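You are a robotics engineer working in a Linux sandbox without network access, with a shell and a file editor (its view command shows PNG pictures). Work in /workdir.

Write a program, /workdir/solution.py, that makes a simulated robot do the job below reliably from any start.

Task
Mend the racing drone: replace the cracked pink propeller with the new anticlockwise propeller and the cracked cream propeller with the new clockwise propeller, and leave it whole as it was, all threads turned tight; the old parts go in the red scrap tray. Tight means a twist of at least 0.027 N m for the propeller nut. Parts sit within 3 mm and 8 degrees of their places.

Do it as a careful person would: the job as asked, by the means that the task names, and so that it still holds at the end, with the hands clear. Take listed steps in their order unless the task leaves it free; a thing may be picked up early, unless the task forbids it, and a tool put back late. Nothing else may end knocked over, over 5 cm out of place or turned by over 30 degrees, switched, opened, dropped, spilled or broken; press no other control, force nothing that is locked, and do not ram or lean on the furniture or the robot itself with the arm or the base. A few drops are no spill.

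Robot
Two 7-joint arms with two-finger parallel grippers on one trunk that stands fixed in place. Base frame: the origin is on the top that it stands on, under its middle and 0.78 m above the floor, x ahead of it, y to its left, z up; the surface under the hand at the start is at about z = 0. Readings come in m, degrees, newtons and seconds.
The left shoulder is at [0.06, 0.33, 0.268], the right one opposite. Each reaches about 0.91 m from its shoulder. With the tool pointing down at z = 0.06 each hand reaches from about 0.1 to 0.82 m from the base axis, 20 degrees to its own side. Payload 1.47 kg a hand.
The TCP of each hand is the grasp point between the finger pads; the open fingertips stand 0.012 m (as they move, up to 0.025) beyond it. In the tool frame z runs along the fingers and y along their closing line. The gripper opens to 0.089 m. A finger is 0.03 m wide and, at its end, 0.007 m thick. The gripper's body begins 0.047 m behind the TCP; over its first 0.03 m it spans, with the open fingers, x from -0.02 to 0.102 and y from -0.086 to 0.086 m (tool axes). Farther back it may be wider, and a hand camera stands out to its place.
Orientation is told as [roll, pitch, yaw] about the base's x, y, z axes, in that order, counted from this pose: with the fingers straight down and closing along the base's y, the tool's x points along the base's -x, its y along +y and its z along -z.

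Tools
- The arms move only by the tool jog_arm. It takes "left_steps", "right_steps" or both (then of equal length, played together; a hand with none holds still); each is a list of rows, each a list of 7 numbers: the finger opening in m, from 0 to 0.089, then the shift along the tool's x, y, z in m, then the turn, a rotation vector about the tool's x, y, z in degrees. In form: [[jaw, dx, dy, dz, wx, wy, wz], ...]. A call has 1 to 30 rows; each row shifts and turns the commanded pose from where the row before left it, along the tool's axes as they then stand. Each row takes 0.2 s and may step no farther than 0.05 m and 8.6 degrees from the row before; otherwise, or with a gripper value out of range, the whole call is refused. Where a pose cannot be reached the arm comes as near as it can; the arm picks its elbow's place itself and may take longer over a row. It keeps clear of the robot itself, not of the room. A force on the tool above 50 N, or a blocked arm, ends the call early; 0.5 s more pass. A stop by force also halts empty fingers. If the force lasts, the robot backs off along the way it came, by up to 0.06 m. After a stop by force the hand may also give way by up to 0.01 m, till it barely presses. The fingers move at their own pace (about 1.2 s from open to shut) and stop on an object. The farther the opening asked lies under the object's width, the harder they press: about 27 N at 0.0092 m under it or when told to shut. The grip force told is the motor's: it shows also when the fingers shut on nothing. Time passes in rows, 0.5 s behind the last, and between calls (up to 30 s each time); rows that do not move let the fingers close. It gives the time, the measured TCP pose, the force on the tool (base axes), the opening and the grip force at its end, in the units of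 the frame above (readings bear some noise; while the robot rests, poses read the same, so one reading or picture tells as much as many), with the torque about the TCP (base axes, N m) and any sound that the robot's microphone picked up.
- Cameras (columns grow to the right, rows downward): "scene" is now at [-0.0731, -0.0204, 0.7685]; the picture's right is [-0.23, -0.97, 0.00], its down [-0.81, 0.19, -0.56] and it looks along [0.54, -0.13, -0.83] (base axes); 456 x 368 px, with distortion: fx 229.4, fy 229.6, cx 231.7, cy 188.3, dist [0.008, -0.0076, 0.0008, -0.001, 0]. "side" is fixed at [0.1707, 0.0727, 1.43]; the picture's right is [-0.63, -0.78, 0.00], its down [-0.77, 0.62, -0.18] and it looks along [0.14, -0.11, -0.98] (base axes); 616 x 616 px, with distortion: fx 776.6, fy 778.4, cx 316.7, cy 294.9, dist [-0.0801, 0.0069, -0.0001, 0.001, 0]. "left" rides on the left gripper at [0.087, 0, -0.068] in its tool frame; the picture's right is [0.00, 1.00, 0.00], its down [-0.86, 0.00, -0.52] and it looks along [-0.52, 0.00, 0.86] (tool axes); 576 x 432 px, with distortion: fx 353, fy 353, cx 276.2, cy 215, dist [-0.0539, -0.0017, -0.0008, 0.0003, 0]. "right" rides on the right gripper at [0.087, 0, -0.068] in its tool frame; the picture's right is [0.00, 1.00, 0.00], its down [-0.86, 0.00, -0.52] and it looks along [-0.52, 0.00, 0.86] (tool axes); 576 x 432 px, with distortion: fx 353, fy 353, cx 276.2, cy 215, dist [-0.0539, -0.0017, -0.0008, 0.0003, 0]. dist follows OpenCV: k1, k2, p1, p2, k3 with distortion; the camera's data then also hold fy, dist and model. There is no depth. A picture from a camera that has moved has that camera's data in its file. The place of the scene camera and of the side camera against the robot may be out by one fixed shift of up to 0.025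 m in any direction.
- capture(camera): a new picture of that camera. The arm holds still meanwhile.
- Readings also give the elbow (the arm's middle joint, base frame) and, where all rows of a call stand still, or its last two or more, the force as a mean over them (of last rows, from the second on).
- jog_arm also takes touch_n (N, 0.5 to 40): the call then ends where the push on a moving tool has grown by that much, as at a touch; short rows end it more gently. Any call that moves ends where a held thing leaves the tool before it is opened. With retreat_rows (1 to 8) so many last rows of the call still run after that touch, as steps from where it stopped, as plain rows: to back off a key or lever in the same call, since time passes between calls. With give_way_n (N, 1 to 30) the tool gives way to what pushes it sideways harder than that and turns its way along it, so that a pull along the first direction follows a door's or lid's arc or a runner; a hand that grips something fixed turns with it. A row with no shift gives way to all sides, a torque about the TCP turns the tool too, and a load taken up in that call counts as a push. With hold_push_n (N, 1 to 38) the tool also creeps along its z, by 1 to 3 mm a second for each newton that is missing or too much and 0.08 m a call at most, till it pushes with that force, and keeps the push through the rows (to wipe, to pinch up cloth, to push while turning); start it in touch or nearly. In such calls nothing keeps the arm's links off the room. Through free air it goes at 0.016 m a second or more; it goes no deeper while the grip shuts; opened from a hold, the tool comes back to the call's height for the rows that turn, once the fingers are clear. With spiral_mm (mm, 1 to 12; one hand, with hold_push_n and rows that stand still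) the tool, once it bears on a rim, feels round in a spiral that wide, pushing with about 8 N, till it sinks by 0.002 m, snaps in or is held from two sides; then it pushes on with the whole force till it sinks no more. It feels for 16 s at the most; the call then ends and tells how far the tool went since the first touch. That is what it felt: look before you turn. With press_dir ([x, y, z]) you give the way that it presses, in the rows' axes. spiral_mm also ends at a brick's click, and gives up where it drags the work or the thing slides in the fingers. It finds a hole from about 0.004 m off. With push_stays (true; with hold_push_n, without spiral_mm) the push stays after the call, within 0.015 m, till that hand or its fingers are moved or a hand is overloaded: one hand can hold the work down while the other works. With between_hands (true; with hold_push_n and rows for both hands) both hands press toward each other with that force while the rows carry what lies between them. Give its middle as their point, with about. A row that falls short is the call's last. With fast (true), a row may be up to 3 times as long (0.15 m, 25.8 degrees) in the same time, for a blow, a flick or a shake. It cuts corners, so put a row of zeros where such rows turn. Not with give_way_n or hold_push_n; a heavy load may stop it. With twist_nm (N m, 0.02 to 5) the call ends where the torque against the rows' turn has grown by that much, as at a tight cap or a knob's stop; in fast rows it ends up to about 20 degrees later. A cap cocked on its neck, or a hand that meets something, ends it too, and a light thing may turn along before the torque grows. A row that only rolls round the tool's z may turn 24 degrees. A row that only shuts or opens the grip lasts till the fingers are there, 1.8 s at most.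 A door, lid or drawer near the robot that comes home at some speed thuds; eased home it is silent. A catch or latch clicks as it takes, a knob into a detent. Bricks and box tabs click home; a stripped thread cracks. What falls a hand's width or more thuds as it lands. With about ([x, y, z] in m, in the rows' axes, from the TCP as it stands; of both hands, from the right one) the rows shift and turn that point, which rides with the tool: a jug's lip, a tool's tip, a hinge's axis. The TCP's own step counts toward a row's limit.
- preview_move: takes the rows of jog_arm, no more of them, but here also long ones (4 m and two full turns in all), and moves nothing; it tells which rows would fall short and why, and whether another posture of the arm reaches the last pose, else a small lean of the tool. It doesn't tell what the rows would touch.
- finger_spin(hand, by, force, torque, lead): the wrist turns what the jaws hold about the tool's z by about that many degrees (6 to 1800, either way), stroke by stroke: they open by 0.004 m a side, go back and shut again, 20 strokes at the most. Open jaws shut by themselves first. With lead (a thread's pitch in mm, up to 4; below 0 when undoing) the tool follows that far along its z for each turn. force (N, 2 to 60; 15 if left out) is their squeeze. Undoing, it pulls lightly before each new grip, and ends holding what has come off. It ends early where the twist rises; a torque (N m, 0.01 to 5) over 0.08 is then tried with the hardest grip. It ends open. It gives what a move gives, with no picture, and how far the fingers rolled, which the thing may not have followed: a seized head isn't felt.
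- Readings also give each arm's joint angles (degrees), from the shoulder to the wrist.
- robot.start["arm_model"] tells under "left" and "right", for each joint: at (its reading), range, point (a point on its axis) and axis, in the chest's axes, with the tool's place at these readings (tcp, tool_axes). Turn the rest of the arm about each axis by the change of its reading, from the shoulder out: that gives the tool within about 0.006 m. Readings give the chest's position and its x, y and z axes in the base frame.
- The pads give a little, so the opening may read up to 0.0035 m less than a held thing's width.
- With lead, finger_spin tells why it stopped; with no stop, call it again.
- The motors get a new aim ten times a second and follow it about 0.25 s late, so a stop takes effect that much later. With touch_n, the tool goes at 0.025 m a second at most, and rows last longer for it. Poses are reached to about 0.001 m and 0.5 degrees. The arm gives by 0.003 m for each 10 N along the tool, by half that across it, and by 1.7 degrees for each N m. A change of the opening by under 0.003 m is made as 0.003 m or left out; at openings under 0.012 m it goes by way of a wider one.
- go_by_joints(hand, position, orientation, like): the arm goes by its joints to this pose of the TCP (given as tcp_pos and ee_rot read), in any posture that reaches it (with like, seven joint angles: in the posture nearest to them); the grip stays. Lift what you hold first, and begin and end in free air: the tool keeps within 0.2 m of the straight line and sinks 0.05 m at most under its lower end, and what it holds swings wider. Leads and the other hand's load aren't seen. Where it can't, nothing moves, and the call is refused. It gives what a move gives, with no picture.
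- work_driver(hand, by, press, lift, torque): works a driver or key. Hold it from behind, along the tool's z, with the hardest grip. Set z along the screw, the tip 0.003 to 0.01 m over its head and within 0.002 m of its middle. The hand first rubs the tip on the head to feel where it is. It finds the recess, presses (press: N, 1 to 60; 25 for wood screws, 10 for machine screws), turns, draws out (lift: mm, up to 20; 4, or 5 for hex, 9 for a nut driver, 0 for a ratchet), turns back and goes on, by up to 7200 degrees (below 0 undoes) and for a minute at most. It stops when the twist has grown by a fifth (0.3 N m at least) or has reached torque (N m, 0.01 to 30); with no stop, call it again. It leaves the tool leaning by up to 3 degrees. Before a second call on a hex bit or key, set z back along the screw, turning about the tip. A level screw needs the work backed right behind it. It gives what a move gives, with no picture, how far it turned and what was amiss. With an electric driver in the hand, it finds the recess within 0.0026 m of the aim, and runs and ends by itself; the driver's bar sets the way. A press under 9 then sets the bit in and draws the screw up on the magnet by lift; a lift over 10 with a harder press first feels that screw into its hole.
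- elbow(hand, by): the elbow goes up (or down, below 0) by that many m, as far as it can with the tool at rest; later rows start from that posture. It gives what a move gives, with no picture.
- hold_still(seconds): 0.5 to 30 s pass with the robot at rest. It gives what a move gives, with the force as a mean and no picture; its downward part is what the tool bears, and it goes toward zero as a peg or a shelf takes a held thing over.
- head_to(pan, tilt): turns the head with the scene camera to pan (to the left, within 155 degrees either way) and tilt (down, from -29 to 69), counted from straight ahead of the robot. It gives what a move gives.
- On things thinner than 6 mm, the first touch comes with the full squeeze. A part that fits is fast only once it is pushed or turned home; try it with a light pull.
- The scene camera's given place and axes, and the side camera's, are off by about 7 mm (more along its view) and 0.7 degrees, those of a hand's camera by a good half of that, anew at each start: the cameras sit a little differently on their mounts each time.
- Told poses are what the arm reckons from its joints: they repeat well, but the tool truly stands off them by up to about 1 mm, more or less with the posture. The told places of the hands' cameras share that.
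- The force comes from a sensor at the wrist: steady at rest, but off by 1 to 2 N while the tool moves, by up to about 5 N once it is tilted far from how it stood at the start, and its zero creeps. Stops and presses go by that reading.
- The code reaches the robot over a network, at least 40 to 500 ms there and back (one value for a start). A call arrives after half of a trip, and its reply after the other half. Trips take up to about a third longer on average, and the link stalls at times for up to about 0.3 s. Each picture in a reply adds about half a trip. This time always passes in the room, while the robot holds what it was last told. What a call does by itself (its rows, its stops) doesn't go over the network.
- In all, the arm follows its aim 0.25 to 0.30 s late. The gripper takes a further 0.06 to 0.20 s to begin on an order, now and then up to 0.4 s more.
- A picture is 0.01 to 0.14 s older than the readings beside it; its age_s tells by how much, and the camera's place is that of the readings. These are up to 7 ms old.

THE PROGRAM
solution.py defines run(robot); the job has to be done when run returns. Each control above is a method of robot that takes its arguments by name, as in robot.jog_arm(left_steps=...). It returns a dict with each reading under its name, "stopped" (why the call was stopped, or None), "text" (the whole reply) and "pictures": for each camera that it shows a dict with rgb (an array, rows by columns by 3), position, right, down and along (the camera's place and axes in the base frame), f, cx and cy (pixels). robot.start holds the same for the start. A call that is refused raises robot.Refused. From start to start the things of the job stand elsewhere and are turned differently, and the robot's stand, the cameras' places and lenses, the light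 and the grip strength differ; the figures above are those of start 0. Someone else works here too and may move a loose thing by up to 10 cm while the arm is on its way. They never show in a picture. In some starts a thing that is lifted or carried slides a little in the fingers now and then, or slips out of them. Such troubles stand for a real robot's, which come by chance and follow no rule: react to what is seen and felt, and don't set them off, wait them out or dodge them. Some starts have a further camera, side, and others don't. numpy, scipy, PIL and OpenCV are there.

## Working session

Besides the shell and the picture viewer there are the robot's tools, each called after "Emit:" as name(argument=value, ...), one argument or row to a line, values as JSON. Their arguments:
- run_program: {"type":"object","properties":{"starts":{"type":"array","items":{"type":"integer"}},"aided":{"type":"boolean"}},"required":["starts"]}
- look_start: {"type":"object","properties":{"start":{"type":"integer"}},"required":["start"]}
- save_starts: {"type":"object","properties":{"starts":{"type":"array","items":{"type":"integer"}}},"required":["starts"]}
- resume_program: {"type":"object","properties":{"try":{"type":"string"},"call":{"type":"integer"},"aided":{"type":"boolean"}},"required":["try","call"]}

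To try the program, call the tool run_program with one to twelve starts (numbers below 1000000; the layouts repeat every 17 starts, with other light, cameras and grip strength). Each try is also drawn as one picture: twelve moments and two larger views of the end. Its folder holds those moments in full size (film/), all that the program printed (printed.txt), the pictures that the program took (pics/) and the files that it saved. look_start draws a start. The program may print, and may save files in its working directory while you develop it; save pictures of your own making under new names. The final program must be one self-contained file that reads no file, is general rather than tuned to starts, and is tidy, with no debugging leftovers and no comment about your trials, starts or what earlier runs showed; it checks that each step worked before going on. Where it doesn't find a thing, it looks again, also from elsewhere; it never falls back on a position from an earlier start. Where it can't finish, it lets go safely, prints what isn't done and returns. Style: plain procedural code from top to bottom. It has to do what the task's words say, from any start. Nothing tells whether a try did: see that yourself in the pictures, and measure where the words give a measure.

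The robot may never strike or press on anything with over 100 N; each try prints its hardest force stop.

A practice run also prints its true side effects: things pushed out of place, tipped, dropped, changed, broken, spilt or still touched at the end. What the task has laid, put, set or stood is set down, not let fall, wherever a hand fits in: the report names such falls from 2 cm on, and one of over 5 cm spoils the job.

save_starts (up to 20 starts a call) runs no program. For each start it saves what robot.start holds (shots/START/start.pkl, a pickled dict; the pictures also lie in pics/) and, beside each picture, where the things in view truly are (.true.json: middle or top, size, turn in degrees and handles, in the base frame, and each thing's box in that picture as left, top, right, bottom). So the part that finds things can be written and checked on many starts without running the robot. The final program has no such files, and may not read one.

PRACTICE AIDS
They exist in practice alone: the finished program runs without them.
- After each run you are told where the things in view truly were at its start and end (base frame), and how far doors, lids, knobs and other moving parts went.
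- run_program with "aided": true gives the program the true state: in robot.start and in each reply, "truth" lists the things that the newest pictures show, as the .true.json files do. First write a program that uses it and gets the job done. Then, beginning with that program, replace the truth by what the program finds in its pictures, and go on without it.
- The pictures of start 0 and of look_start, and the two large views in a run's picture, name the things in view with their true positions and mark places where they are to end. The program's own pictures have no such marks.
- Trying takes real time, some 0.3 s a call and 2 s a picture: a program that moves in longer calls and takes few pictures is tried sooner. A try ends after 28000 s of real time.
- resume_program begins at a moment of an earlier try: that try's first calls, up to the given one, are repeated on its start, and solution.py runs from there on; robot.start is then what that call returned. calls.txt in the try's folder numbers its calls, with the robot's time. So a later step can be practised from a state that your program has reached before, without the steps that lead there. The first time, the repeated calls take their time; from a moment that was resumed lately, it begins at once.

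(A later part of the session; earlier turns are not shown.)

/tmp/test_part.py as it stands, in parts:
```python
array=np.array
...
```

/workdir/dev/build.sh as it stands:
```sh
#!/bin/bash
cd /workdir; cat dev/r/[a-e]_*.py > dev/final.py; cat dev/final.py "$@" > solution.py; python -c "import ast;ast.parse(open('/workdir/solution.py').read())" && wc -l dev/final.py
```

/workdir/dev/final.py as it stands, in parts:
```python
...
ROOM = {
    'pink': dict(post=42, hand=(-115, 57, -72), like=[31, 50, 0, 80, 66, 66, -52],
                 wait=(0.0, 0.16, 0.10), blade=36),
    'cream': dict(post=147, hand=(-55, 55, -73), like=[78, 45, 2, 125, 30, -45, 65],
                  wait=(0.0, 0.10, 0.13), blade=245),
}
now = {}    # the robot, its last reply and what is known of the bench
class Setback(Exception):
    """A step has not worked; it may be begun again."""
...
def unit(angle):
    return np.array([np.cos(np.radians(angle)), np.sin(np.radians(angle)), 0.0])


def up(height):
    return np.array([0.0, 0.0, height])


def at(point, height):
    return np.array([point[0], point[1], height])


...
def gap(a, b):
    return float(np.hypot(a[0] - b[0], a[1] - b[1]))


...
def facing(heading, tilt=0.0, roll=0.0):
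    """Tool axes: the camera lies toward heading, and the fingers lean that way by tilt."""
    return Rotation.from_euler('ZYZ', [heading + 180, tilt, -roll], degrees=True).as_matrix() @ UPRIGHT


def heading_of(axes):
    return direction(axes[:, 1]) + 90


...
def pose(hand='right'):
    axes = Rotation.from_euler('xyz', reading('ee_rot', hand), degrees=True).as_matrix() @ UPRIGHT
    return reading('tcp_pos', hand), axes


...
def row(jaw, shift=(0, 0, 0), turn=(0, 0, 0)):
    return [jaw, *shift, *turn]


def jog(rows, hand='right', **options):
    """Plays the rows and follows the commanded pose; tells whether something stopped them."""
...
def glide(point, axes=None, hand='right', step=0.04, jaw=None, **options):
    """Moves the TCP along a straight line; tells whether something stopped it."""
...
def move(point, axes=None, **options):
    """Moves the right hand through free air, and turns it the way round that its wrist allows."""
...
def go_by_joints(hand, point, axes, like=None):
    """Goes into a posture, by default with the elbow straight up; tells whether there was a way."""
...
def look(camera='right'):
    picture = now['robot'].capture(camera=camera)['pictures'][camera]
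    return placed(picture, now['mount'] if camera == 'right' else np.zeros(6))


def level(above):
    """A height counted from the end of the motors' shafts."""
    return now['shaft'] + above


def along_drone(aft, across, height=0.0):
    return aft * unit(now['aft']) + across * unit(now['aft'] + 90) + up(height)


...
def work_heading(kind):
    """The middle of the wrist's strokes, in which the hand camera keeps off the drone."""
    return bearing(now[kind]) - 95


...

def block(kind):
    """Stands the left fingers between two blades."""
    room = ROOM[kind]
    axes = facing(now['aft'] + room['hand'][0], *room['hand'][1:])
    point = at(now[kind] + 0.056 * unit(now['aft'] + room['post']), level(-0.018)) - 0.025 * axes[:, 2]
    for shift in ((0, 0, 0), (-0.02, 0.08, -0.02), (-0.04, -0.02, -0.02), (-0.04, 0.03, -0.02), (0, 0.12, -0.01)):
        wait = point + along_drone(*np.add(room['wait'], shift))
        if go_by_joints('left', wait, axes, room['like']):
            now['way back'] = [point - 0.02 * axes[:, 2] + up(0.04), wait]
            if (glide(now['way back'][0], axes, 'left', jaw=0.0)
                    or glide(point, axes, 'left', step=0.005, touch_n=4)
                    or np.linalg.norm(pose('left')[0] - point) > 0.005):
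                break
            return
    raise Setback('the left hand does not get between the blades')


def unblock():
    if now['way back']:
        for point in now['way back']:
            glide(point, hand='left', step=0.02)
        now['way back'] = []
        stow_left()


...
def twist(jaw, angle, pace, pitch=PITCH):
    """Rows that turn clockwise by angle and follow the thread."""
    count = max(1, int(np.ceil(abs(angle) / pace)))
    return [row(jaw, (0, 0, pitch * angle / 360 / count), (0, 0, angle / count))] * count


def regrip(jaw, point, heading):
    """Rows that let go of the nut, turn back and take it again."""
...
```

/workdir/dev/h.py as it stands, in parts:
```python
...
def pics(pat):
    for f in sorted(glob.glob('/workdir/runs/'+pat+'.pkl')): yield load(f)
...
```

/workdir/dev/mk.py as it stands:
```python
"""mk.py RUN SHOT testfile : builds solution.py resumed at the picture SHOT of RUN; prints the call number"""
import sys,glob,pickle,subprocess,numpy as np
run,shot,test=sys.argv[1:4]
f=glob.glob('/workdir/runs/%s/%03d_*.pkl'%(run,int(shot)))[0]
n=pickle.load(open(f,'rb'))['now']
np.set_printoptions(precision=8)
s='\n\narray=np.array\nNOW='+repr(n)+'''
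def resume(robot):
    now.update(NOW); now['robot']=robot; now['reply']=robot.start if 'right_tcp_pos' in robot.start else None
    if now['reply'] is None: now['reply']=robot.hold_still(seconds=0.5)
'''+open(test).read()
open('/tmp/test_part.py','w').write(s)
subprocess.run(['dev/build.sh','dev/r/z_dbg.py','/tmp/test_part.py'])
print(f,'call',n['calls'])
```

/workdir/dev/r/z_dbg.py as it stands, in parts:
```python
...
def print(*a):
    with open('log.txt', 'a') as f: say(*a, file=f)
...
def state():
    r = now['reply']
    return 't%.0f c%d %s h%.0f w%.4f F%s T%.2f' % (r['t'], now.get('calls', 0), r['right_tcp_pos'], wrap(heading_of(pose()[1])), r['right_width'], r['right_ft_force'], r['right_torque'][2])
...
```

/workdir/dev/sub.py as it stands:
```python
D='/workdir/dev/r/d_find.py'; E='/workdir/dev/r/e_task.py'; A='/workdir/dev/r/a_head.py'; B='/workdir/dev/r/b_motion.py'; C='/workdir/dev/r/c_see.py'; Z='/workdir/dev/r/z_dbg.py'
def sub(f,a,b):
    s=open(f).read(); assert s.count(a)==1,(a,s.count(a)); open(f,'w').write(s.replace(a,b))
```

```bash
cd /workdir && python - <<'EOF'
exec(open('/workdir/dev/h.py').read())
for s in (113,131,134,127,132):
    last={}; print('start',s)
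    for p in pics('040_start%d/*'%s):
        for t in p.get('truth') or []:
            if t['name'] in ('rear left motor','front left motor') and 'centre' in t:
                c=np.array(t['centre'])
                if t['name'] in last and np.linalg.norm(c-last[t['name']][0])>0.0025:
                    print('  ',last[t['name']][1],'->',p['name'].split('/')[1],t['name'][:5],np.round((c-last[t['name']][0])*1e3))
                last[t['name']]=(c,p['name'].split('/')[1])
EOF
cut -c1-170 runs/040_start113/log.txt | grep -v "see_motor True" | sed -n 3,75p
```

```text
start 113
   033_start_nut -> 035_visit front [ 2. -4.  0.]
   039_visit -> 041_visit rear  [2. 5. 0.]
   059_start_nut -> 060_visit rear  [-1.  3.  0.]
start 131
   016_pull_prop -> 017_scrap_prop front [3. 0. 0.]
   016_pull_prop -> 019_visit rear  [3. 0. 0.]
   027_visit -> 028_visit front [ 2. -2.  0.]
   033_start_nut -> 034_visit rear  [3. 1. 0.]
   032_start_nut -> 034_visit front [ 4. -6.  0.]
   038_visit -> 040_visit rear  [1. 3. 0.]
   059_start_nut -> 060_visit front [-4.  2.  0.]
   059_start_nut -> 060_visit rear  [-3. -1.  0.]
start 134
   058_start_nut -> 059_visit front [-4.  3.  0.]
   058_start_nut -> 059_visit rear  [-3.  2.  0.]
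start 127
   033_start_nut -> 034_start_nut rear  [-3. -1.  0.]
   034_start_nut -> 035_visit rear  [-5. -3.  0.]
   033_start_nut -> 035_visit front [-8.  1.  0.]
   059_start_nut -> 060_visit front [-5.  1.  0.]
   059_start_nut -> 060_visit rear  [-5. -2.  0.]
start 132
   058_start_nut -> 059_visit front [-5.  2.  0.]
   058_start_nut -> 059_visit rear  [-5. -1.  0.]
   calibrate  [-0.0031, -0.0024, -0.008, -0.0037, -0.0012, -0.0008]
== remove_nut (pink) t34 c24 [0.3274, -0.2207, 0.1971] h-82 w0.0300 F[-0.5, 0.3, -0.2] T0.00
   touch True t44 c30 [0.4735, -0.2843, 0.0702] h-89 w0.0000 F[0.3, 0.4, 0.1] T0.01
   feel_top 0.0461 t45 c31 [0.4734, -0.2843, 0.0809] h-89 w0.0000 F[-0.3, 0.3, 0.0] T-0.01
   touch False t50 c35 [0.4738, -0.2842, 0.0646] h-77 w0.0240 F[0.1, -0.1, -0.3] T0.01
   turn_rotor True t55 c40 [0.4734, -0.2842, 0.0896] h-89 w0.0305 F[-0.3, 0.1, -0.2] T0.00
   block  t64 c43 [0.4735, -0.2841, 0.0898] h-89 w0.0305 F[-0.4, 0.1, -0.3] T0.01
   touch True t170 c70 [0.4127, -0.3504, 0.0275] h-68 w0.0079 F[-0.3, 0.2, 0.5] T0.01
   park_nut  t173 c72 [0.4129, -0.3507, 0.0761] h-68 w0.0245 F[0.1, 0.0, 0.2] T0.00
== scrap_prop (pink) t179 c75 [0.4128, -0.3506, 0.0757] h-68 w0.0245 F[-0.1, 0.1, 0.1] T0.00
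   find_tray  [0.2983, -0.5525, 0.025]
   touch False t200 c88 [0.5, -0.2739, 0.0444] h113 w0.0888 F[0.2, 0.3, 0.0] T0.00
   take_prop  t202 c89 [0.4983, -0.275, 0.0456] h113 w0.0804 F[-2.9, -0.9, 4.4] T0.01
    !! t207 c91 [0.4958, -0.2694, 0.0684] h127 w0.0804 F[0.0, 0.3, 0.0] T0.01 jog_arm  ['heard: pop']
   touch True t219 c97 [0.2989, -0.5544, 0.0195] h0 w0.0804 F[0.0, -0.1, 0.6] T0.01
== fit_prop (pink) t222 c100 [0.2981, -0.5545, 0.1258] h-0 w0.0888 F[-0.1, 0.2, -0.4] T0.00
   find_loose ([0.4944, 0.2278, 0.024], 12.35, [0.4694, 0.1504, 0.366]) ['anticlockwise  [0.506, 0.226, 0.024] y-85.0 t0']
   find_hub ([0.497, 0.2289, 0.0265], 0.2731) guess [0.4958, 0.2273, 0.0265] ['anticlockwise  [0.506, 0.226, 0.024] y-85.0 t0']
   touch False t246 c112 [0.5224, 0.2341, 0.0304] h103 w0.0888 F[-0.1, -0.1, 0.4] T0.01
   take_prop  t248 c113 [0.522, 0.2335, 0.031] h103 w0.0797 F[-0.2, -0.2, 0.7] T-0.02
   find_hub ([0.4815, -0.2836, 0.0623], 0.2517) guess [0.4788, -0.282, 0.0623] ['anticlockwise  [0.491, -0.281, 0.062] y-63.0 t8']
   touch True t273 c124 [0.4964, -0.2672, 0.0572] h127 w0.0797 F[0.1, -0.4, 0.7] T0.00
   feel_round  t280 c125 [0.4978, -0.268, 0.0503] h127 w0.0797 F[-1.8, -0.6, 0.0] T-0.01
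   touch True t281 c126 [0.4983, -0.2677, 0.0498] h127 w0.0797 F[-0.2, -0.4, -0.4] T0.00
    !! t302 c136 [0.4803, -0.2816, 0.0628] h-89 w0.0067 F[-4.1, 0.8, 5.4] T0.01 jog_arm stopped in row 28 (right hand): the force on the tool changed by as much as was as
   touch True t302 c136 [0.4803, -0.2816, 0.0628] h-89 w0.0067 F[-4.1, 0.8, 5.4] T0.01
   touch False t309 c143 [0.4804, -0.2811, 0.0643] h-113 w0.0245 F[0.2, 0.0, -0.2] T0.01
   turn_rotor False t315 c148 [0.4806, -0.2813, 0.0895] h-89 w0.0300 F[-0.1, 0.2, 0.0] T0.01
== fit_nut (pink) t315 c148 [0.4806, -0.2813, 0.0895] h-89 w0.0300 F[-0.1, 0.2, 0.0] T0.01
   touch False t320 c152 [0.4819, -0.2819, 0.0645] h-100 w0.0240 F[-0.4, 0.0, 0.3] T0.02
   turn_rotor False t325 c157 [0.4814, -0.2824, 0.0891] h-89 w0.0300 F[0.2, 0.1, -0.2] T0.01
   find_nut ([0.4148, -0.3511, 0.007], [0.0, 0.0, 1.0], 0.8854) #32 ['propeller nut [0.414, -0.351, 0.007] y-9.0 t0']
   touch False t345 c168 [0.4153, -0.3516, 0.0344] h-69 w0.0199 F[0.1, 0.0, 0.3] T0.00
   touch False t347 c169 [0.4145, -0.3514, 0.0283] h-69 w0.0199 F[0.0, 0.0, -0.3] T0.00
   pick_nut 0.0284 t350 c171 [0.4148, -0.3515, 0.0851] h-68 w0.0079 F[-0.1, -0.1, -0.1] T0.01
   block  t359 c176 [0.4822, -0.282, 0.0842] h-28 w0.0079 F[0.2, 0.1, -0.1] T-0.01
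   touch True t362 c178 [0.4829, -0.282, 0.0717] h-28 w0.0079 F[0.1, 0.3, 0.0] T0.01
   feel_round  t369 c179 [0.483, -0.2834, 0.0672] h-29 w0.0079 F[-2.7, -0.9, 2.1] T0.00
    !! t477 c203 [0.4827, -0.2827, 0.0645] h-61 w0.0079 F[-0.1, 0.2, -0.1] T0.00 jog_arm stopped in row 9 (right hand): the torque grew by the amount asked; the commanded
    !! t481 c205 [0.4824, -0.2831, 0.0643] h-32 w0.0091 F[-0.1, 0.0, 0.1] T0.00 jog_arm stopped in row 3 (right hand): the torque grew by the amount asked; the commanded 
   touch True t498 c215 [0.4833, -0.2836, 0.0704] h-88 w0.0000 F[-0.2, 0.1, 0.3] T-0.01
   feel_top 0.0463 t499 c216 [0.4843, -0.2829, 0.0804] h-88 w0.0000 F[-0.1, 0.3, 0.0] T-0.01
== remove_nut (cream) t499 c216 [0.4843, -0.2829, 0.0804] h-88 w0.0000 F[-0.1, 0.3, 0.0] T-0.01
   touch True t514 c226 [0.3503, -0.297, 0.0702] h-58 w0.0000 F[-0.3, -0.6, 0.3] T0.00
   feel_top 0.0461 t514 c227 [0.3494, -0.2972, 0.0801] h-58 w0.0000 F[0.1, 0.0, -0.2] T-0.01
   touch False t519 c231 [0.3502, -0.2967, 0.0645] h-81 w0.0240 F[-0.1, -0.3, -0.2] T0.00
   turn_rotor True t524 c236 [0.3509, -0.2959, 0.09] h-89 w0.0305 F[0.0, -0.5, -0.3] T-0.01
   block  t533 c239 [0.351, -0.296, 0.0897] h-89 w0.0305 F[0.0, -0.5, -0.2] T-0.01
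   touch True t655 c271 [0.4231, -0.3549, 0.0275] h-69 w0.0079 F[0.3, 0.2, 0.3] T0.00
   park_nut  t658 c273 [0.4238, -0.3541, 0.0761] h-69 w0.0245 F[0.1, 0.1, 0.0] T0.00
== scrap_prop (cream) t664 c276 [0.4233, -0.3541, 0.0757] h-69 w0.0245 F[0.0, 0.0, -0.1] T0.00
   find_tray  [0.2985, -0.5532, 0.025]
   touch False t682 c289 [0.3428, -0.3181, 0.0441] h-26 w0.0888 F[0.4, -0.2, -0.1] T0.01
   take_prop  t684 c290 [0.3424, -0.3182, 0.0444] h-26 w0.0792 F[0.3, -0.4, 0.1] T-0.01
    !! t688 c292 [0.3437, -0.3187, 0.0688] h-24 w0.0792 F[0.3, -0.1, 0.1] T0.00 jog_arm  ['heard: pop']
   touch True t698 c298 [0.2991, -0.5545, 0.0271] h-0 w0.0787 F[0.1, -0.4, 0.6] T0.00
== fit_prop (cream) t701 c301 [0.2977, -0.5564, 0.1263] h-0 w0.0888 F[0.3, -0.3, 0.3] T-0.01
   find_loose ([0.5063, 0.0846, 0.024], 102.6, [0.4792, 0.1454, 0.3659]) ['clockwise prop [0.515, 0.095, 0.024] y-86.0 t0']
   find_hub ([0.5091, 0.0844, 0.0265], 0.1686) guess [0.5086, 0.083, 0.0265] ['clockwise prop [0.515, 0.095, 0.024] y-86.0 t0']
   touch False t723 c313 [0.5329, 0.0772, 0.0304] h74 w0.0883 F[0.2, -0.4, 0.0] T0.00
   take_prop  t724 c314 [0.533, 0.0773, 0.0308] h74 w0.0792 F[0.2, -0.6, 0.4] T0.00
   find_hub ([0.3551, -0.2965, 0.0618], 0.2753) guess [0.3536, -0.2963, 0.0618] ['clockwise prop [0.363, -0.304, 0.06] y175.0 t3']
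   touch True t749 c325 [0.3426, -0.3178, 0.0443] h-24 w0.0792 F[0.1, -0.2, 0.7] T0.01
   touch True t751 c326 [0.3426, -0.3176, 0.0433] h-24 w0.0792 F[-0.1, -0.4, 2.5] T0.01
    !! t767 c336 [0.3545, -0.2954, 0.0632] h-88 w0.0108 F[0.4, -0.1, 1.5] T-0.01 jog_arm stopped in row 24 (right hand): the force on the tool changed by as much as was a
   touch True t767 c336 [0.3545, -0.2954, 0.0632] h-88 w0.0108 F[0.4, -0.1, 1.5] T-0.01
   touch False t775 c343 [0.3545, -0.295, 0.0645] h-113 w0.0235 F[0.2, -0.5, 0.3] T0.00
   turn_rotor False t781 c348 [0.3542, -0.2953, 0.0893] h-88 w0.0300 F[0.2, -0.4, 0.0] T0.00
== fit_nut (cream) t781 c348 [0.3542, -0.2953, 0.0893] h-88 w0.0300 F[0.2, -0.4, 0.0] T0.00
   touch False t786 c352 [0.3557, -0.2964, 0.0647] h-109 w0.0240 F[0.5, 0.1, 0.2] T0.00
   turn_rotor False t792 c357 [0.3561, -0.2962, 0.0894] h-89 w0.0300 F[0.2, -0.5, -0.2] T0.00
   find_nut ([0.4241, -0.3535, 0.007], [0.0, 0.0, 1.0], 0.8666) #57 ['propeller nut [0.423, -0.353, 0.007] y-69.0 t0']
   touch False t812 c368 [0.4236, -0.3531, 0.0352] h-69 w0.0199 F[0.1, -0.3, 0.0] T-0.01
```

```bash
cd /workdir && for s in 127 132 134 131; do echo == $s; awk '/^== fit_nut/{f=1} /^== (remove|scrap|fit_prop)/{f=0} f' runs/040_start$s/log.txt | awk '/pick_nut/{g=1} /feel_top/{g=0} g' | sed -E "s/'(anticl|clockw|cracked)[^']*',? ?//g; s/jog_arm stopped in //; s/\(right hand\).*//; s/ yNone tNone//" | cut -c1-175; done
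```

```text
== 127
   pick_nut 0.0285 t341 c170 [0.3573, -0.2488, 0.0853] h-50 w0.0081 F[0.0, 0.2, -0.6] T-0.01
   see_motor True #33 [0.4171, -0.1817] ['propeller nut [0.419, -0.181, 0.063] y-12.0 t1', 'rear left moto [0.418, -0.182, 0.022]']
   block  t350 c175 [0.4171, -0.1812, 0.0851] h-12 w0.0081 F[-0.3, 0.2, -0.5] T0.00
   touch True t354 c177 [0.4164, -0.1821, 0.0675] h-12 w0.0081 F[0.0, -0.1, -2.6] T0.00
   see_motor True #34 [0.4134, -0.1836] ['propeller nut [0.415, -0.183, 0.046] y-132.0 t0', 'rear left moto [0.415, -0.183, 0.022]']
    !! t467 c201 [0.413, -0.1837, 0.0665] h-61 w0.0081 F[-0.4, -0.4, -0.7] T-0.02 row 13 
    !! t472 c203 [0.413, -0.1834, 0.0652] h-24 w0.0089 F[-1.2, -0.2, -0.7] T0.07 row 4 
   see_motor True #35 [0.4087, -0.1848] ['propeller nut [0.41, -0.186, 0.041] y-75.0 t0', 'rear left moto [0.41, -0.186, 0.022]']
   touch True t488 c213 [0.4088, -0.1851, 0.071] h-73 w0.0000 F[-0.3, 0.2, -0.1] T0.01
   pick_nut 0.029 t795 c365 [0.3458, -0.2479, 0.0858] h-49 w0.0081 F[-1.0, -0.3, -0.8] T-0.02
   see_motor True #58 [0.2738, -0.1822] ['propeller nut [0.275, -0.181, 0.064] y0.0 t0', 'front left mot [0.275, -0.183, 0.022]']
   block  t806 c370 [0.2739, -0.1814, 0.0857] h-0 w0.0081 F[-0.9, -0.4, -0.4] T0.00
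   touch True t809 c372 [0.2742, -0.1821, 0.0723] h-0 w0.0081 F[-0.8, -0.3, 0.1] T0.00
   feel_round  t816 c373 [0.2744, -0.183, 0.0677] h-0 w0.0081 F[-5.0, -2.4, 3.1] T-0.01
   see_motor True #59 [0.2732, -0.1843] ['propeller nut [0.275, -0.183, 0.046] y-120.0 t0', 'front left mot [0.275, -0.183, 0.022]']
    !! t926 c397 [0.2731, -0.1848, 0.066] h-48 w0.0081 F[-0.6, -0.4, -0.5] T0.00 row 13 
    !! t930 c399 [0.273, -0.1845, 0.0659] h-10 w0.0089 F[-1.4, -0.7, -0.3] T0.02 row 3 
   see_motor True #60 [0.2693, -0.181] ['propeller nut [0.27, -0.182, 0.041] y-53.0 t0', 'front left mot [0.27, -0.182, 0.022]']
   touch True t948 c409 [0.2694, -0.1808, 0.0711] h-61 w0.0000 F[-0.9, -0.3, -0.1] T0.00
== 132
   pick_nut 0.0282 t419 c173 [0.4098, -0.3023, 0.0844] h-61 w0.0080 F[-0.1, -0.4, -0.2] T0.00
   see_motor True #33 [0.4667, -0.2356] ['propeller nut [0.467, -0.235, 0.063] y38.0 t0', 'rear left moto [0.468, -0.235, 0.022]']
   block  t428 c178 [0.4659, -0.2357, 0.0843] h-22 w0.0080 F[-0.3, -0.5, 0.1] T0.00
   touch True t432 c180 [0.467, -0.2355, 0.0715] h-22 w0.0080 F[0.0, -0.4, 0.3] T0.00
   feel_round  t438 c181 [0.4663, -0.2345, 0.0659] h-22 w0.0080 F[-3.0, -0.3, 2.7] T0.00
   see_motor True #34 [0.4658, -0.2351] ['propeller nut [0.468, -0.234, 0.046] y-82.0 t0', 'rear left moto [0.468, -0.234, 0.022]']
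    !! t596 c205 [0.4658, -0.2346, 0.0658] h-64 w0.0080 F[0.1, -0.2, -0.2] T0.00 row 12 
    !! t603 c207 [0.4659, -0.2347, 0.0656] h-75 w0.0080 F[-0.2, -0.4, 0.1] T0.02 row 15 
   see_motor True #35 [0.4664, -0.2338] ['propeller nut [0.468, -0.233, 0.041] y-10.0 t0', 'rear left moto [0.468, -0.233, 0.022]']
   touch True t619 c217 [0.4663, -0.2341, 0.0711] h-82 w0.0000 F[0.3, -0.3, 0.2] T0.00
   pick_nut 0.0291 t988 c366 [0.4042, -0.2986, 0.0847] h-60 w0.0080 F[0.0, -0.4, -0.5] T0.01
   see_motor True #57 [0.325, -0.2364] ['propeller nut [0.327, -0.236, 0.062] y44.0 t0', 'front left mot [0.326, -0.236, 0.022]']
   block  t998 c371 [0.3253, -0.2358, 0.0845] h-16 w0.0080 F[0.2, -0.2, -0.4] T0.01
   touch True t1002 c373 [0.3252, -0.2363, 0.068] h-16 w0.0080 F[0.2, -0.3, -0.3] T0.02
   see_motor True #58 [0.3228, -0.2377] ['propeller nut [0.325, -0.237, 0.046] y-75.0 t0', 'front left mot [0.325, -0.237, 0.022]']
    !! t1160 c397 [0.3229, -0.2377, 0.0661] h-68 w0.0080 F[0.1, -0.2, -0.2] T0.02 row 14 
    !! t1164 c399 [0.3226, -0.2373, 0.0652] h-25 w0.0083 F[0.3, -0.4, -0.1] T0.06 row 4 
   see_motor True #59 [0.3189, -0.2356] ['propeller nut [0.32, -0.235, 0.041] y-11.0 t0', 'front left mot [0.32, -0.235, 0.022]']
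   touch True t1183 c409 [0.3193, -0.2355, 0.0708] h-76 w0.0000 F[0.2, -0.3, 0.2] T0.02
== 134
   pick_nut 0.0285 t341 c168 [0.4154, -0.3493, 0.0853] h-68 w0.0080 F[-0.3, 0.2, -0.3] T0.00
   see_motor True #32 [0.4786, -0.2802] ['propeller nut [0.479, -0.28, 0.063] y32.0 t1', 'rear left moto [0.478, -0.281, 0.022]']
   block  t351 c173 [0.4782, -0.2802, 0.0844] h-29 w0.0080 F[-0.4, -0.1, 0.1] T0.01
   touch True t354 c175 [0.4796, -0.2805, 0.0716] h-28 w0.0080 F[-0.4, 0.1, 0.3] T0.01
   feel_round  t361 c176 [0.4798, -0.2797, 0.0669] h-28 w0.0080 F[-3.1, 0.9, 1.9] T0.01
   see_motor True #33 [0.4798, -0.2794] ['propeller nut [0.48, -0.28, 0.046] y-88.0 t0', 'rear left moto [0.48, -0.28, 0.022]']
    !! t465 c200 [0.4798, -0.2795, 0.0655] h-66 w0.0080 F[-0.4, 0.2, 0.2] T0.01 row 10 
    !! t469 c202 [0.4802, -0.2794, 0.0651] h-30 w0.0091 F[-0.6, 0.2, 0.0] T0.01 row 2 
   see_motor True #34 [0.4803, -0.2784] ['propeller nut [0.48, -0.279, 0.041] y-7.0 t0', 'rear left moto [0.48, -0.279, 0.022]']
   touch True t485 c212 [0.4799, -0.2787, 0.0709] h-88 w0.0000 F[-0.3, -0.1, 0.0] T0.01
   pick_nut 0.0281 t795 c366 [0.4221, -0.3458, 0.0858] h-68 w0.0080 F[-0.4, 0.4, -0.4] T-0.02
   see_motor True #57 [0.3494, -0.2858] ['propeller nut [0.351, -0.286, 0.063] y34.0 t0', 'front left mot [0.349, -0.287, 0.022]']
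   block  t805 c371 [0.3498, -0.2859, 0.0848] h-27 w0.0080 F[-0.4, 0.4, -0.4] T-0.01
   touch True t808 c373 [0.3492, -0.2854, 0.0715] h-26 w0.0080 F[-0.7, 0.3, 0.1] T-0.01
   feel_round  t815 c374 [0.3491, -0.2867, 0.0667] h-26 w0.0080 F[-4.4, -3.6, 1.9] T-0.02
   see_motor True #58 [0.3491, -0.2864] ['propeller nut [0.35, -0.287, 0.046] y-86.0 t0', 'front left mot [0.35, -0.287, 0.022]']
    !! t931 c398 [0.3494, -0.2863, 0.0656] h-128 w0.0080 F[-0.7, 0.4, -0.1] T-0.02 row 26 
    !! t936 c400 [0.3493, -0.2863, 0.0655] h-39 w0.0091 F[-0.6, 0.2, -0.3] T-0.01 row 5 
   see_motor True #59 [0.3469, -0.2831] ['propeller nut [0.346, -0.284, 0.041] y-13.0 t0', 'front left mot [0.346, -0.284, 0.022]']
   touch True t953 c410 [0.347, -0.2833, 0.0709] h-86 w0.0000 F[-0.4, 0.6, 0.2] T-0.02
== 131
   pick_nut 0.0285 t336 c169 [0.4146, -0.4011, 0.085] h-76 w0.0079 F[-0.1, 0.1, -0.2] T-0.01
   see_motor True #32 [0.4833, -0.3334] ['propeller nut [0.484, -0.332, 0.063] y25.0 t0', 'rear left moto [0.482, -0.333, 0.022]']
   block  t346 c174 [0.4829, -0.3328, 0.085] h-35 w0.0079 F[-0.1, 0.1, -0.4] T-0.01
   touch True t349 c176 [0.4835, -0.3337, 0.0717] h-35 w0.0079 F[-0.1, 0.0, 0.3] T-0.01
   feel_round  t356 c177 [0.4832, -0.3332, 0.0673] h-35 w0.0079 F[-3.9, 0.7, 2.2] T-0.01
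   see_motor True #33 [0.4842, -0.3341] ['propeller nut [0.483, -0.333, 0.046] y-95.0 t0', 'rear left moto [0.483, -0.333, 0.022]']
    !! t462 c201 [0.4842, -0.3343, 0.0656] h-73 w0.0079 F[0.0, 0.4, -0.1] T-0.01 row 10 
    !! t466 c203 [0.4841, -0.3338, 0.0654] h-46 w0.0094 F[-0.2, 0.3, 0.1] T0.01 row 3 
   see_motor True #34 [0.4873, -0.3321] ['propeller nut [0.486, -0.332, 0.041] y-21.0 t0', 'rear left moto [0.486, -0.332, 0.022]']
   touch True t482 c213 [0.4872, -0.3324, 0.071] h-95 w0.0000 F[-0.3, 0.4, 0.1] T0.00
   pick_nut 0.0287 t798 c369 [0.4284, -0.4049, 0.0849] h-76 w0.0079 F[-0.4, 0.2, 0.2] T-0.01
   see_motor True #58 [0.3594, -0.3515] ['propeller nut [0.359, -0.352, 0.064] y21.0 t0', 'front left mot [0.359, -0.351, 0.022]']
   block  t808 c374 [0.36, -0.3521, 0.0853] h-39 w0.0079 F[-0.3, -0.1, 0.0] T-0.01
   touch True t812 c376 [0.3589, -0.3519, 0.0675] h-39 w0.0079 F[-0.2, 0.2, -1.1] T-0.01
   see_motor False #59 [0.3584, -0.3519] ['propeller nut [0.359, -0.352, 0.046] y-99.0 t0', 'front left mot [0.359, -0.352, 0.022]']
    !! t915 c400 [0.358, -0.352, 0.0657] h-86 w0.0079 F[-0.5, -0.2, -0.1] T0.00 row 13 
    !! t919 c402 [0.3581, -0.3519, 0.0656] h-48 w0.0086 F[0.1, 0.1, 0.0] T-0.01 row 4 
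   see_motor True #60 [0.3563, -0.3497] ['propeller nut [0.355, -0.35, 0.041] y-28.0 t0', 'front left mot [0.355, -0.35, 0.022]']
   touch True t937 c412 [0.3565, -0.3493, 0.0709] h-99 w0.0000 F[-0.5, 0.0, 0.4] T-0.01
```

```bash
cd /workdir && grep -ho "heard: [a-z ]*" runs/040_*/log.txt | sort | uniq -c; python - <<'EOF'
exec(open('dev/sub.py').read())
s=open(E).read()
a=s.index('def block(kind)'); b=s.index('def unblock')
s=s[:a]+'''def block(kind):
    """Stands the left fingers between two blades."""
    room = ROOM[kind]
    for turn in (0, -14, -24):
        axes = facing(now['aft'] + room['hand'][0] + turn, *room['hand'][1:])
        point = at(now[kind] + 0.056 * unit(now['aft'] + room['post']), level(-0.018)) - 0.025 * axes[:, 2]
        for shift in ((0, 0, 0), (-0.02, 0.08, -0.02), (-0.04, -0.02, -0.02), (-0.04, 0.03, -0.02), (0, 0.12, -0.01)):
            wait = point + along_drone(*np.add(room['wait'], shift))
            if go_by_joints('left', wait, axes, room['like']):
                now['way back'] = [point - 0.02 * axes[:, 2] + up(0.04), wait]
                if not (glide(now['way back'][0], axes, 'left', jaw=0.0)
                        or glide(point, axes, 'left', step=0.005, touch_n=4)
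                        or np.linalg.norm(pose('left')[0] - point) > 0.005):
                    return
                unblock()
                break
    raise Setback('the left hand does not get between the blades')


'''+s[b:]
open(E,'w').write(s)
EOF
cat > dev/t2.py <<'EOF'
def yaws(kind):
    look()
    return [(t['name'][:11],t.get('yaw'),t.get('angle'),t['centre'][2]) for t in now['truth'] if 'centre' in t and gap(t['centre'],now[kind])<0.02]
def TEST(robot):
    resume(robot)
    kind='pink'
    block(kind)
    move(at(now[kind], level(0.0205)), step=0.005)
    grasp = at(now[kind], level(0.0187))
    jog(regrip(0.0, grasp, work_heading(kind)))
    print(state(), now['reply']['right_torque'], yaws(kind))
    for k in range(30):
        jog(twist(0.0,-3,3,0)+[row(0.0)]*2)
        print('h%.1f'%heading_of(pose()[1]), now['reply']['right_width'],now['reply']['right_torque'], now['reply']['right_ft_force'], yaws(kind) if k%3==2 else '')
    print([t for t in now['truth'] if 'motor' in t['name']][:1])
EOF
python dev/mk.py 040_start132 35 dev/t2.py
```

```text
     22 heard: pop
     21 heard: snap
1044 dev/final.py
/workdir/runs/040_start132/035_visit.pkl call 214
```

Emit:
resume_program(
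  try="040_start132",
  call=214,
  aided=true,
)

```text
start 132: the program ran to its end; ended at 666 s after 46 calls; force stops 0; side effects: nut rr is still touched; picture: runs/043_start132/film.png
truly, at the start (base frame, m): clockwise propeller middle [0.461, -0.05, 0.035], turned -90.0 degrees; anticlockwise propeller middle [0.486, 0.276, 0.024], turned -81.0 degrees; anticlockwise propeller middle [0.332, -0.046, 0.035], turned -90.0 degrees; clockwise propeller middle [0.505, 0.147, 0.024], turned -81.0 degrees; propeller nut middle [0.472, -0.056, 0.041], turned -90.0 degrees; propeller nut middle [0.473, -0.234, 0.041], turned -90.0 degrees; propeller nut middle [0.336, -0.058, 0.041], turned -90.0 degrees; propeller nut middle [0.339, -0.237, 0.041], turned -90.0 degrees; cracked pink propeller middle [0.483, -0.238, 0.035], turned -90.0 degrees; cracked cream propeller middle [0.346, -0.228, 0.035], turned -90.0 degrees; red scrap tray top [0.295, -0.505, 0.004], turned -90.0 degrees; battery connector middle [0.415, -0.11, 0.055], turned to 67.1 degrees (shut 0.0, open 82.0); rear right motor middle [0.472, -0.056, 0.022], turned to -0.0 degrees (shut 0.0, open 360.0); first screw box lid middle [0.555, 0.012, 0.01], turned to -0.0 degrees (shut 0.0, open 150.0); second screw box lid middle [0.555, -0.028, 0.01], turned to -0.0 degrees (shut 0.0, open 150.0); coiled cable middle [0.688, -0.394, 0.467], turned -4.0 degrees
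truly, at the end (base frame, m): clockwise propeller middle [0.459, -0.05, 0.035], turned -92.0 degrees; anticlockwise propeller middle [0.462, -0.224, 0.035], turned 39.0 degrees; anticlockwise propeller middle [0.33, -0.043, 0.035], turned -92.0 degrees; clockwise propeller middle [0.504, 0.147, 0.024], turned -80.0 degrees; propeller nut middle [0.469, -0.057, 0.041], turned -92.0 degrees; propeller nut middle [0.465, -0.235, 0.041], turned 68.0 degrees; propeller nut middle [0.333, -0.055, 0.041], turned -92.0 degrees; propeller nut middle [0.331, -0.234, 0.041], turned -92.0 degrees; cracked pink propeller middle [0.29, -0.491, 0.008], turned 172.0 degrees; cracked cream propeller middle [0.338, -0.226, 0.035], turned -92.0 degrees; red scrap tray top [0.295, -0.505, 0.004], turned -90.0 degrees; rear left motor middle [0.465, -0.235, 0.022], turned to 96.8 degrees (shut 0.0, open 360.0); silicone repair mat middle [0.433, -0.166, 0.004], turned -90.0 degrees; third screw box lid middle [0.555, -0.069, 0.01], turned to -0.0 degrees (shut 0.0, open 150.0); racing drone middle [0.397, -0.146, 0.047], turned -92.0 degrees; battery connector middle [0.411, -0.109, 0.055], turned to 67.1 degrees (shut 0.0, open 82.0)
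truly, parts that move: battery connector turns from 0 (shut) to 82 (open) degrees: 67.1 at the start, 67.1 to 67.1 on the way, 67.1 at the end; rear right motor turns from 0 (shut) to 360 (open) degrees: -0 at the start, -0 to -0 on the way, 0 at the end; first screw box lid turns from 0 (shut) to 150 (open) degrees: -0 at the start, -0 to -0 on the way, -0 at the end; second screw box lid turns from 0 (shut) to 150 (open) degrees: -0 at the start, -0 to -0 on the way, -0 at the end; front right motor turns from 0 (shut) to 360 (open) degrees: -0 at the start, -0 to -0 on the way, -0 at the end; front left motor turns from 0 (shut) to 360 (open) degrees: -0 at the start, -0 to -0 on the way, 0 at the end; rear left motor turns from 0 (shut) to 360 (open) degrees: -0 at the start, -3.9 to 96.8 on the way, 96.8 at the end; third screw box lid turns from 0 (shut) to 150 (open) degrees: -0 at the start, -0 to -0 on the way, -0 at the end
```

```bash
cd /workdir && cut -c1-250 runs/043_start132/log.txt
```

```text
   block  t622 c217 [0.4658, -0.2348, 0.09] h-82 w0.0304 F[0.0, -0.6, -0.4] T0.00
t626 c219 [0.4666, -0.2349, 0.0663] h-82 w0.0088 F[2.0, -0.5, 0.1] T0.04 [0.1, -0.03, 0.04] [('anticlockwi', -39.0, None, 0.035), ('propeller n', -10.0, None, 0.041), ('rear left m', None, None, 0.022)]
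h-78.9 0.0083 [0.05, 0.0, 0.06] [0.7, -1.3, 2.6] 
h-76.0 0.0083 [0.06, 0.04, 0.08] [0.6, -0.2, 0.2] 
h-73.2 0.008 [0.06, 0.0, 0.03] [-0.1, -0.6, 0.4] [('anticlockwi', -40.0, None, 0.035), ('propeller n', -11.0, None, 0.041), ('rear left m', None, None, 0.022)]
h-70.1 0.008 [0.06, 0.01, 0.0] [0.2, -0.3, -0.1] 
h-67.4 0.008 [0.06, 0.0, 0.01] [0.0, -0.3, -0.1] 
h-63.9 0.008 [0.06, 0.01, 0.0] [0.2, -0.3, -0.1] [('anticlockwi', -31.0, None, 0.035), ('propeller n', -3.0, None, 0.041), ('rear left m', None, None, 0.022)]
h-61.1 0.008 [0.07, 0.04, 0.01] [0.3, -0.3, -0.2] 
h-58.2 0.008 [0.07, 0.01, 0.0] [0.1, -0.4, -0.2] 
h-55.4 0.008 [0.09, 0.03, 0.01] [0.2, 1.9, -0.1] [('anticlockwi', -23.0, None, 0.035), ('propeller n', 5.0, None, 0.041), ('rear left m', None, None, 0.022)]
h-52.1 0.008 [0.07, 0.0, 0.01] [0.0, 0.1, 0.1] 
h-49.3 0.008 [0.06, 0.0, 0.01] [0.1, -0.1, -0.1] 
h-46.3 0.008 [0.08, 0.02, 0.0] [0.1, -0.3, 0.0] [('anticlockwi', -14.0, None, 0.035), ('propeller n', 14.0, None, 0.041), ('rear left m', None, None, 0.022)]
h-43.3 0.008 [0.06, 0.01, 0.0] [0.0, -0.2, -0.1] 
h-40.3 0.008 [0.08, 0.01, 0.01] [0.1, -0.2, -0.3] 
h-37.1 0.008 [0.03, 0.02, 0.01] [0.2, 0.0, 0.0] [('anticlockwi', -5.0, None, 0.035), ('propeller n', 23.0, None, 0.041), ('rear left m', None, None, 0.022)]
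h-34.3 0.008 [0.06, 0.03, 0.01] [0.2, -0.2, -0.1] 
h-31.4 0.008 [0.07, 0.02, 0.01] [0.1, -0.4, -0.1] 
h-28.0 0.008 [0.07, 0.01, 0.0] [0.1, -0.4, -0.2] [('anticlockwi', 4.0, None, 0.035), ('propeller n', 33.0, None, 0.041), ('rear left m', None, None, 0.022)]
h-25.2 0.008 [0.08, 0.01, 0.0] [0.1, -0.4, 0.0] 
h-22.3 0.008 [0.04, -0.01, 0.01] [0.0, -0.1, -0.3] 
h-19.3 0.008 [0.07, 0.01, 0.0] [0.0, -0.2, -0.2] [('anticlockwi', 13.0, None, 0.035), ('propeller n', 41.0, None, 0.041), ('rear left m', None, None, 0.022)]
h-16.0 0.008 [0.05, -0.01, 0.01] [-0.1, -0.1, -0.2] 
h-13.1 0.008 [0.05, 0.04, 0.01] [0.2, -0.2, -0.2] 
h-10.3 0.008 [0.09, -0.01, 0.01] [-0.1, -0.3, -0.3] [('anticlockwi', 22.0, None, 0.035), ('propeller n', 50.0, None, 0.041), ('rear left m', None, None, 0.022)]
h-7.3 0.008 [0.06, 0.01, 0.01] [0.0, -0.3, -0.3] 
h-4.0 0.008 [0.08, -0.01, 0.01] [-0.1, 0.0, -0.2] 
h-1.1 0.008 [0.07, 0.04, 0.0] [0.2, -0.2, 0.0] [('anticlockwi', 31.0, None, 0.035), ('propeller n', 59.0, None, 0.041), ('rear left m', None, None, 0.022)]
h2.0 0.008 [0.06, -0.01, 0.01] [-0.2, -0.1, -0.2] 
h5.0 0.008 [0.09, 0.02, 0.0] [0.3, 2.1, -0.2] 
h7.6 0.008 [0.06, 0.0, 0.0] [0.0, 0.6, 0.0] [('anticlockwi', 39.0, None, 0.035), ('propeller n', 68.0, None, 0.041), ('rear left m', None, None, 0.022)]
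[{'name': 'rear left motor', 'centre': [0.465, -0.235, 0.022], 'moves': 'turns', 'axis': [0.0, 0.0, 1.0], 'pivot': [0.465, -0.235, 0.015], 'now': 96.8, 'shut_open': [0.0, 360.0]}]
```

```bash
cd /workdir && cat > dev/t2.py <<'EOF'
def yaws(kind):
    look()
    d={t['name'][:9]:t.get('yaw',t.get('now')) for t in now['truth'] if 'centre' in t and gap(t['centre'],now[kind])<0.02}
    return d
def TEST(robot):
    resume(robot)
    kind='pink'
    block(kind)
    move(at(now[kind], level(0.0205)), step=0.005)
    grasp = at(now[kind], level(0.0187))
    jog(regrip(0.0, grasp, work_heading(kind)+15))
    jog(twist(0.0,-85,8,0))
    print('loosen',state(), yaws(kind))
    for k in range(22):
        jog(twist(0.0,-2,2,0)+[row(0.0)]*2)
        print('h%.1f'%heading_of(pose()[1]), now['reply']['right_width'],now['reply']['right_torque'][2], now['reply']['left_ft_force'], yaws(kind) if k%2 else '')
    jog(twist(0.0,100,8,0))
    print('tighten',state(), yaws(kind))
    for k in range(30):
        jog(twist(0.0,3,3,0)+[row(0.0)]*2)
        print('h%.1f'%heading_of(pose()[1]), now['reply']['right_width'],now['reply']['right_torque'][2], now['reply']['left_ft_force'], yaws(kind) if k%2 else '')
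EOF
python dev/mk.py 040_start132 35 dev/t2.py
```

```text
1044 dev/final.py
/workdir/runs/040_start132/035_visit.pkl call 214
```

Emit:
resume_program(
  try="040_start132",
  call=214,
  aided=true,
)

```text
start 132: the program ran to its end; ended at 703 s after 87 calls; force stops 0; side effects: nut rr is still touched; picture: runs/044_start132/film.png
truly, at the start (base frame, m): clockwise propeller middle [0.461, -0.05, 0.035], turned -90.0 degrees; anticlockwise propeller middle [0.486, 0.276, 0.024], turned -81.0 degrees; anticlockwise propeller middle [0.332, -0.046, 0.035], turned -90.0 degrees; clockwise propeller middle [0.505, 0.147, 0.024], turned -81.0 degrees; propeller nut middle [0.472, -0.056, 0.041], turned -90.0 degrees; propeller nut middle [0.473, -0.234, 0.041], turned -90.0 degrees; propeller nut middle [0.336, -0.058, 0.041], turned -90.0 degrees; propeller nut middle [0.339, -0.237, 0.041], turned -90.0 degrees; cracked pink propeller middle [0.483, -0.238, 0.035], turned -90.0 degrees; cracked cream propeller middle [0.346, -0.228, 0.035], turned -90.0 degrees; red scrap tray top [0.295, -0.505, 0.004], turned -90.0 degrees; battery connector middle [0.415, -0.11, 0.055], turned to 67.1 degrees (shut 0.0, open 82.0); rear right motor middle [0.472, -0.056, 0.022], turned to -0.0 degrees (shut 0.0, open 360.0); first screw box lid middle [0.555, 0.012, 0.01], turned to -0.0 degrees (shut 0.0, open 150.0); second screw box lid middle [0.555, -0.028, 0.01], turned to -0.0 degrees (shut 0.0, open 150.0); coiled cable middle [0.688, -0.394, 0.467], turned -4.0 degrees
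truly, at the end (base frame, m): clockwise propeller middle [0.458, -0.05, 0.035], turned -91.0 degrees; anticlockwise propeller middle [0.475, -0.229, 0.035], turned -37.0 degrees; anticlockwise propeller middle [0.33, -0.043, 0.035], turned -91.0 degrees; clockwise propeller middle [0.504, 0.147, 0.024], turned -80.0 degrees; propeller nut middle [0.469, -0.057, 0.041], turned -91.0 degrees; propeller nut middle [0.466, -0.235, 0.041], turned -9.0 degrees; cracked pink propeller middle [0.29, -0.491, 0.008], turned 172.0 degrees; cracked cream propeller middle [0.339, -0.226, 0.035], turned -91.0 degrees; red scrap tray top [0.295, -0.505, 0.004], turned -90.0 degrees; rear left motor middle [0.466, -0.235, 0.022], turned to 19.8 degrees (shut 0.0, open 360.0); silicone repair mat middle [0.433, -0.166, 0.004], turned -90.0 degrees; third screw box lid middle [0.555, -0.069, 0.01], turned to -0.0 degrees (shut 0.0, open 150.0); racing drone middle [0.398, -0.146, 0.047], turned -91.0 degrees; battery connector middle [0.411, -0.109, 0.055], turned to 67.1 degrees (shut 0.0, open 82.0); rear right motor middle [0.469, -0.057, 0.022], turned to 0.0 degrees (shut 0.0, open 360.0); front left motor middle [0.332, -0.235, 0.022], turned to 0.0 degrees (shut 0.0, open 360.0)
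truly, parts that move: battery connector turns from 0 (shut) to 82 (open) degrees: 67.1 at the start, 67.1 to 67.1 on the way, 67.1 at the end; rear right motor turns from 0 (shut) to 360 (open) degrees: -0 at the start, -0 to -0 on the way, 0 at the end; first screw box lid turns from 0 (shut) to 150 (open) degrees: -0 at the start, -0 to -0 on the way, -0 at the end; second screw box lid turns from 0 (shut) to 150 (open) degrees: -0 at the start, -0 to -0 on the way, -0 at the end; rear left motor turns from 0 (shut) to 360 (open) degrees: 18.2 at the start, 16.8 to 113.4 on the way, 19.8 at the end; front left motor turns from 0 (shut) to 360 (open) degrees: 0 at the start, 0 to 0 on the way, 0 at the end; third screw box lid turns from 0 (shut) to 150 (open) degrees: -0 at the start, -0 to -0 on the way, -0 at the end
```

```bash
cd /workdir && cut -c1-150 runs/044_start132/log.txt
```

```text
   block  t622 c217 [0.4657, -0.235, 0.09] h-82 w0.0304 F[0.0, -0.6, -0.4] T0.00
loosen t629 c220 [0.4654, -0.235, 0.066] h18 w0.0080 F[0.2, -0.3, -0.1] T0.00 {'anticlock': 49.0, 'propeller': 78.0, 'rear left': 106.4}
h20.0 0.008 0.01 [0.0, 0.3, 0.2] 
h22.0 0.008 0.0 [0.0, 0.4, 0.3] {'anticlock': 53.0, 'propeller': 82.0, 'rear left': 110.4}
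h23.9 0.008 0.0 [0.0, 0.3, 0.4] 
h25.9 0.008 -0.02 [-0.2, 0.7, 0.2] {'anticlock': 56.0, 'propeller': 85.0, 'rear left': 113.3}
h27.7 0.008 -0.03 [-0.4, 0.9, 0.2] 
h29.8 0.008 -0.04 [-0.3, 1.0, 0.0] {'anticlock': 56.0, 'propeller': 88.0, 'rear left': 113.4}
h32.0 0.008 -0.05 [-0.5, 1.1, 0.1] 
h33.9 0.008 -0.04 [-0.4, 1.0, 0.0] {'anticlock': 56.0, 'propeller': 92.0, 'rear left': 113.4}
h36.0 0.008 -0.02 [-0.2, 0.8, 0.1] 
h38.0 0.008 -0.02 [-0.3, 0.8, 0.1] {'anticlock': 56.0, 'propeller': 96.0, 'rear left': 113.3}
h39.8 0.008 -0.03 [-0.2, 0.9, 0.1] 
h41.8 0.008 -0.02 [-0.2, 0.8, 0.1] {'anticlock': 56.0, 'propeller': 100.0, 'rear left': 113.3}
h43.9 0.008 -0.01 [-0.1, 0.8, 0.2] 
h45.8 0.008 -0.01 [-0.2, 0.9, 0.1] {'anticlock': 56.0, 'propeller': 104.0, 'rear left': 113.3}
h48.0 0.008 -0.01 [0.0, 0.5, 0.2] 
h49.9 0.008 -0.01 [-0.1, 0.6, 0.2] {'anticlock': 56.0, 'propeller': 108.0, 'rear left': 113.2}
h51.9 0.008 -0.01 [0.0, 0.5, 0.2] 
h54.1 0.008 0.0 [0.0, 0.4, 0.2] {'anticlock': 56.0, 'propeller': 113.0, 'rear left': 113.1}
h55.8 0.008 0.0 [-0.1, 0.3, 0.2] 
h58.1 0.008 0.01 [0.0, 0.3, 0.4] {'anticlock': 56.0, 'propeller': 117.0, 'rear left': 113.1}
h60.0 0.008 0.0 [0.0, 0.2, 0.3] 
h61.8 0.008 -0.01 [-0.1, 0.4, 0.3] {'anticlock': 56.0, 'propeller': 121.0, 'rear left': 113.1}
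tighten t662 c255 [0.4654, -0.2354, 0.0661] h-38 w0.0080 F[-0.1, -0.4, -0.2] T0.01 {'anticlock': -39.0, 'propeller': 22.0, 'rear left': 17.8}
h-40.9 0.008 0.0 [0.0, 0.3, 0.3] 
h-43.9 0.008 0.01 [0.0, 0.2, 0.1] {'anticlock': -39.0, 'propeller': 15.0, 'rear left': 17.7}
h-46.8 0.008 0.01 [-0.1, 0.3, 0.2] 
h-49.8 0.008 0.02 [0.2, 0.2, 0.3] {'anticlock': -40.0, 'propeller': 10.0, 'rear left': 17.7}
h-52.8 0.008 0.03 [0.2, 0.2, 0.2] 
h-55.7 0.008 0.03 [0.2, 0.3, 0.3] {'anticlock': -40.0, 'propeller': 4.0, 'rear left': 17.6}
h-59.1 0.008 0.03 [0.3, 0.1, 0.3] 
h-62.0 0.008 0.02 [0.2, 0.3, 0.4] {'anticlock': -40.0, 'propeller': -1.0, 'rear left': 17.7}
h-64.7 0.008 0.03 [0.3, 0.1, 0.4] 
h-67.8 0.008 0.04 [0.6, 0.2, 0.4] {'anticlock': -40.0, 'propeller': -6.0, 'rear left': 17.5}
h-70.9 0.008 0.05 [0.6, 0.1, 0.5] 
h-73.8 0.008 0.04 [0.6, 0.1, 0.4] {'anticlock': -40.0, 'propeller': -11.0, 'rear left': 17.3}
h-76.8 0.0083 0.06 [1.0, -0.2, 0.4] 
h-79.6 0.0083 0.1 [1.3, -0.6, 0.2] {'anticlock': -40.0, 'propeller': -12.0, 'rear left': 16.8}
h-82.9 0.0088 0.09 [1.1, -0.2, 0.2] 
h-85.9 0.0088 0.09 [1.1, -0.2, 0.3] {'anticlock': -40.0, 'propeller': -12.0, 'rear left': 16.9}
h-89.0 0.0088 0.07 [0.9, 0.0, 0.3] 
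h268.2 0.0092 0.05 [0.9, 0.3, 0.3] {'anticlock': -40.0, 'propeller': -12.0, 'rear left': 17.1}
h265.3 0.0092 0.06 [1.0, 0.0, 0.3] 
h262.2 0.0092 0.04 [0.6, 0.4, 0.2] {'anticlock': -40.0, 'propeller': -11.0, 'rear left': 17.2}
h259.1 0.0092 0.04 [0.5, 0.1, 0.5] 
h256.1 0.0092 0.03 [0.4, 0.3, 0.3] {'anticlock': -40.0, 'propeller': -11.0, 'rear left': 17.2}
h253.1 0.0092 0.0 [0.1, 0.3, 0.4] 
h250.1 0.0092 0.0 [0.0, 0.3, 0.4] {'anticlock': -40.0, 'propeller': -11.0, 'rear left': 17.7}
h247.1 0.0088 0.0 [0.1, 0.3, 0.4] 
h244.0 0.008 0.0 [0.0, 0.3, 0.3] {'anticlock': -25.0, 'propeller': 3.0, 'rear left': 31.9}
h241.0 0.008 0.0 [-0.1, 0.3, 0.4] 
h237.8 0.008 0.0 [-0.1, 0.3, 0.5] {'anticlock': -31.0, 'propeller': -3.0, 'rear left': 25.8}
h235.1 0.008 0.0 [0.0, 0.4, 0.4] 
h231.8 0.008 0.0 [0.1, 0.3, 0.5] {'anticlock': -37.0, 'propeller': -9.0, 'rear left': 19.8}
```

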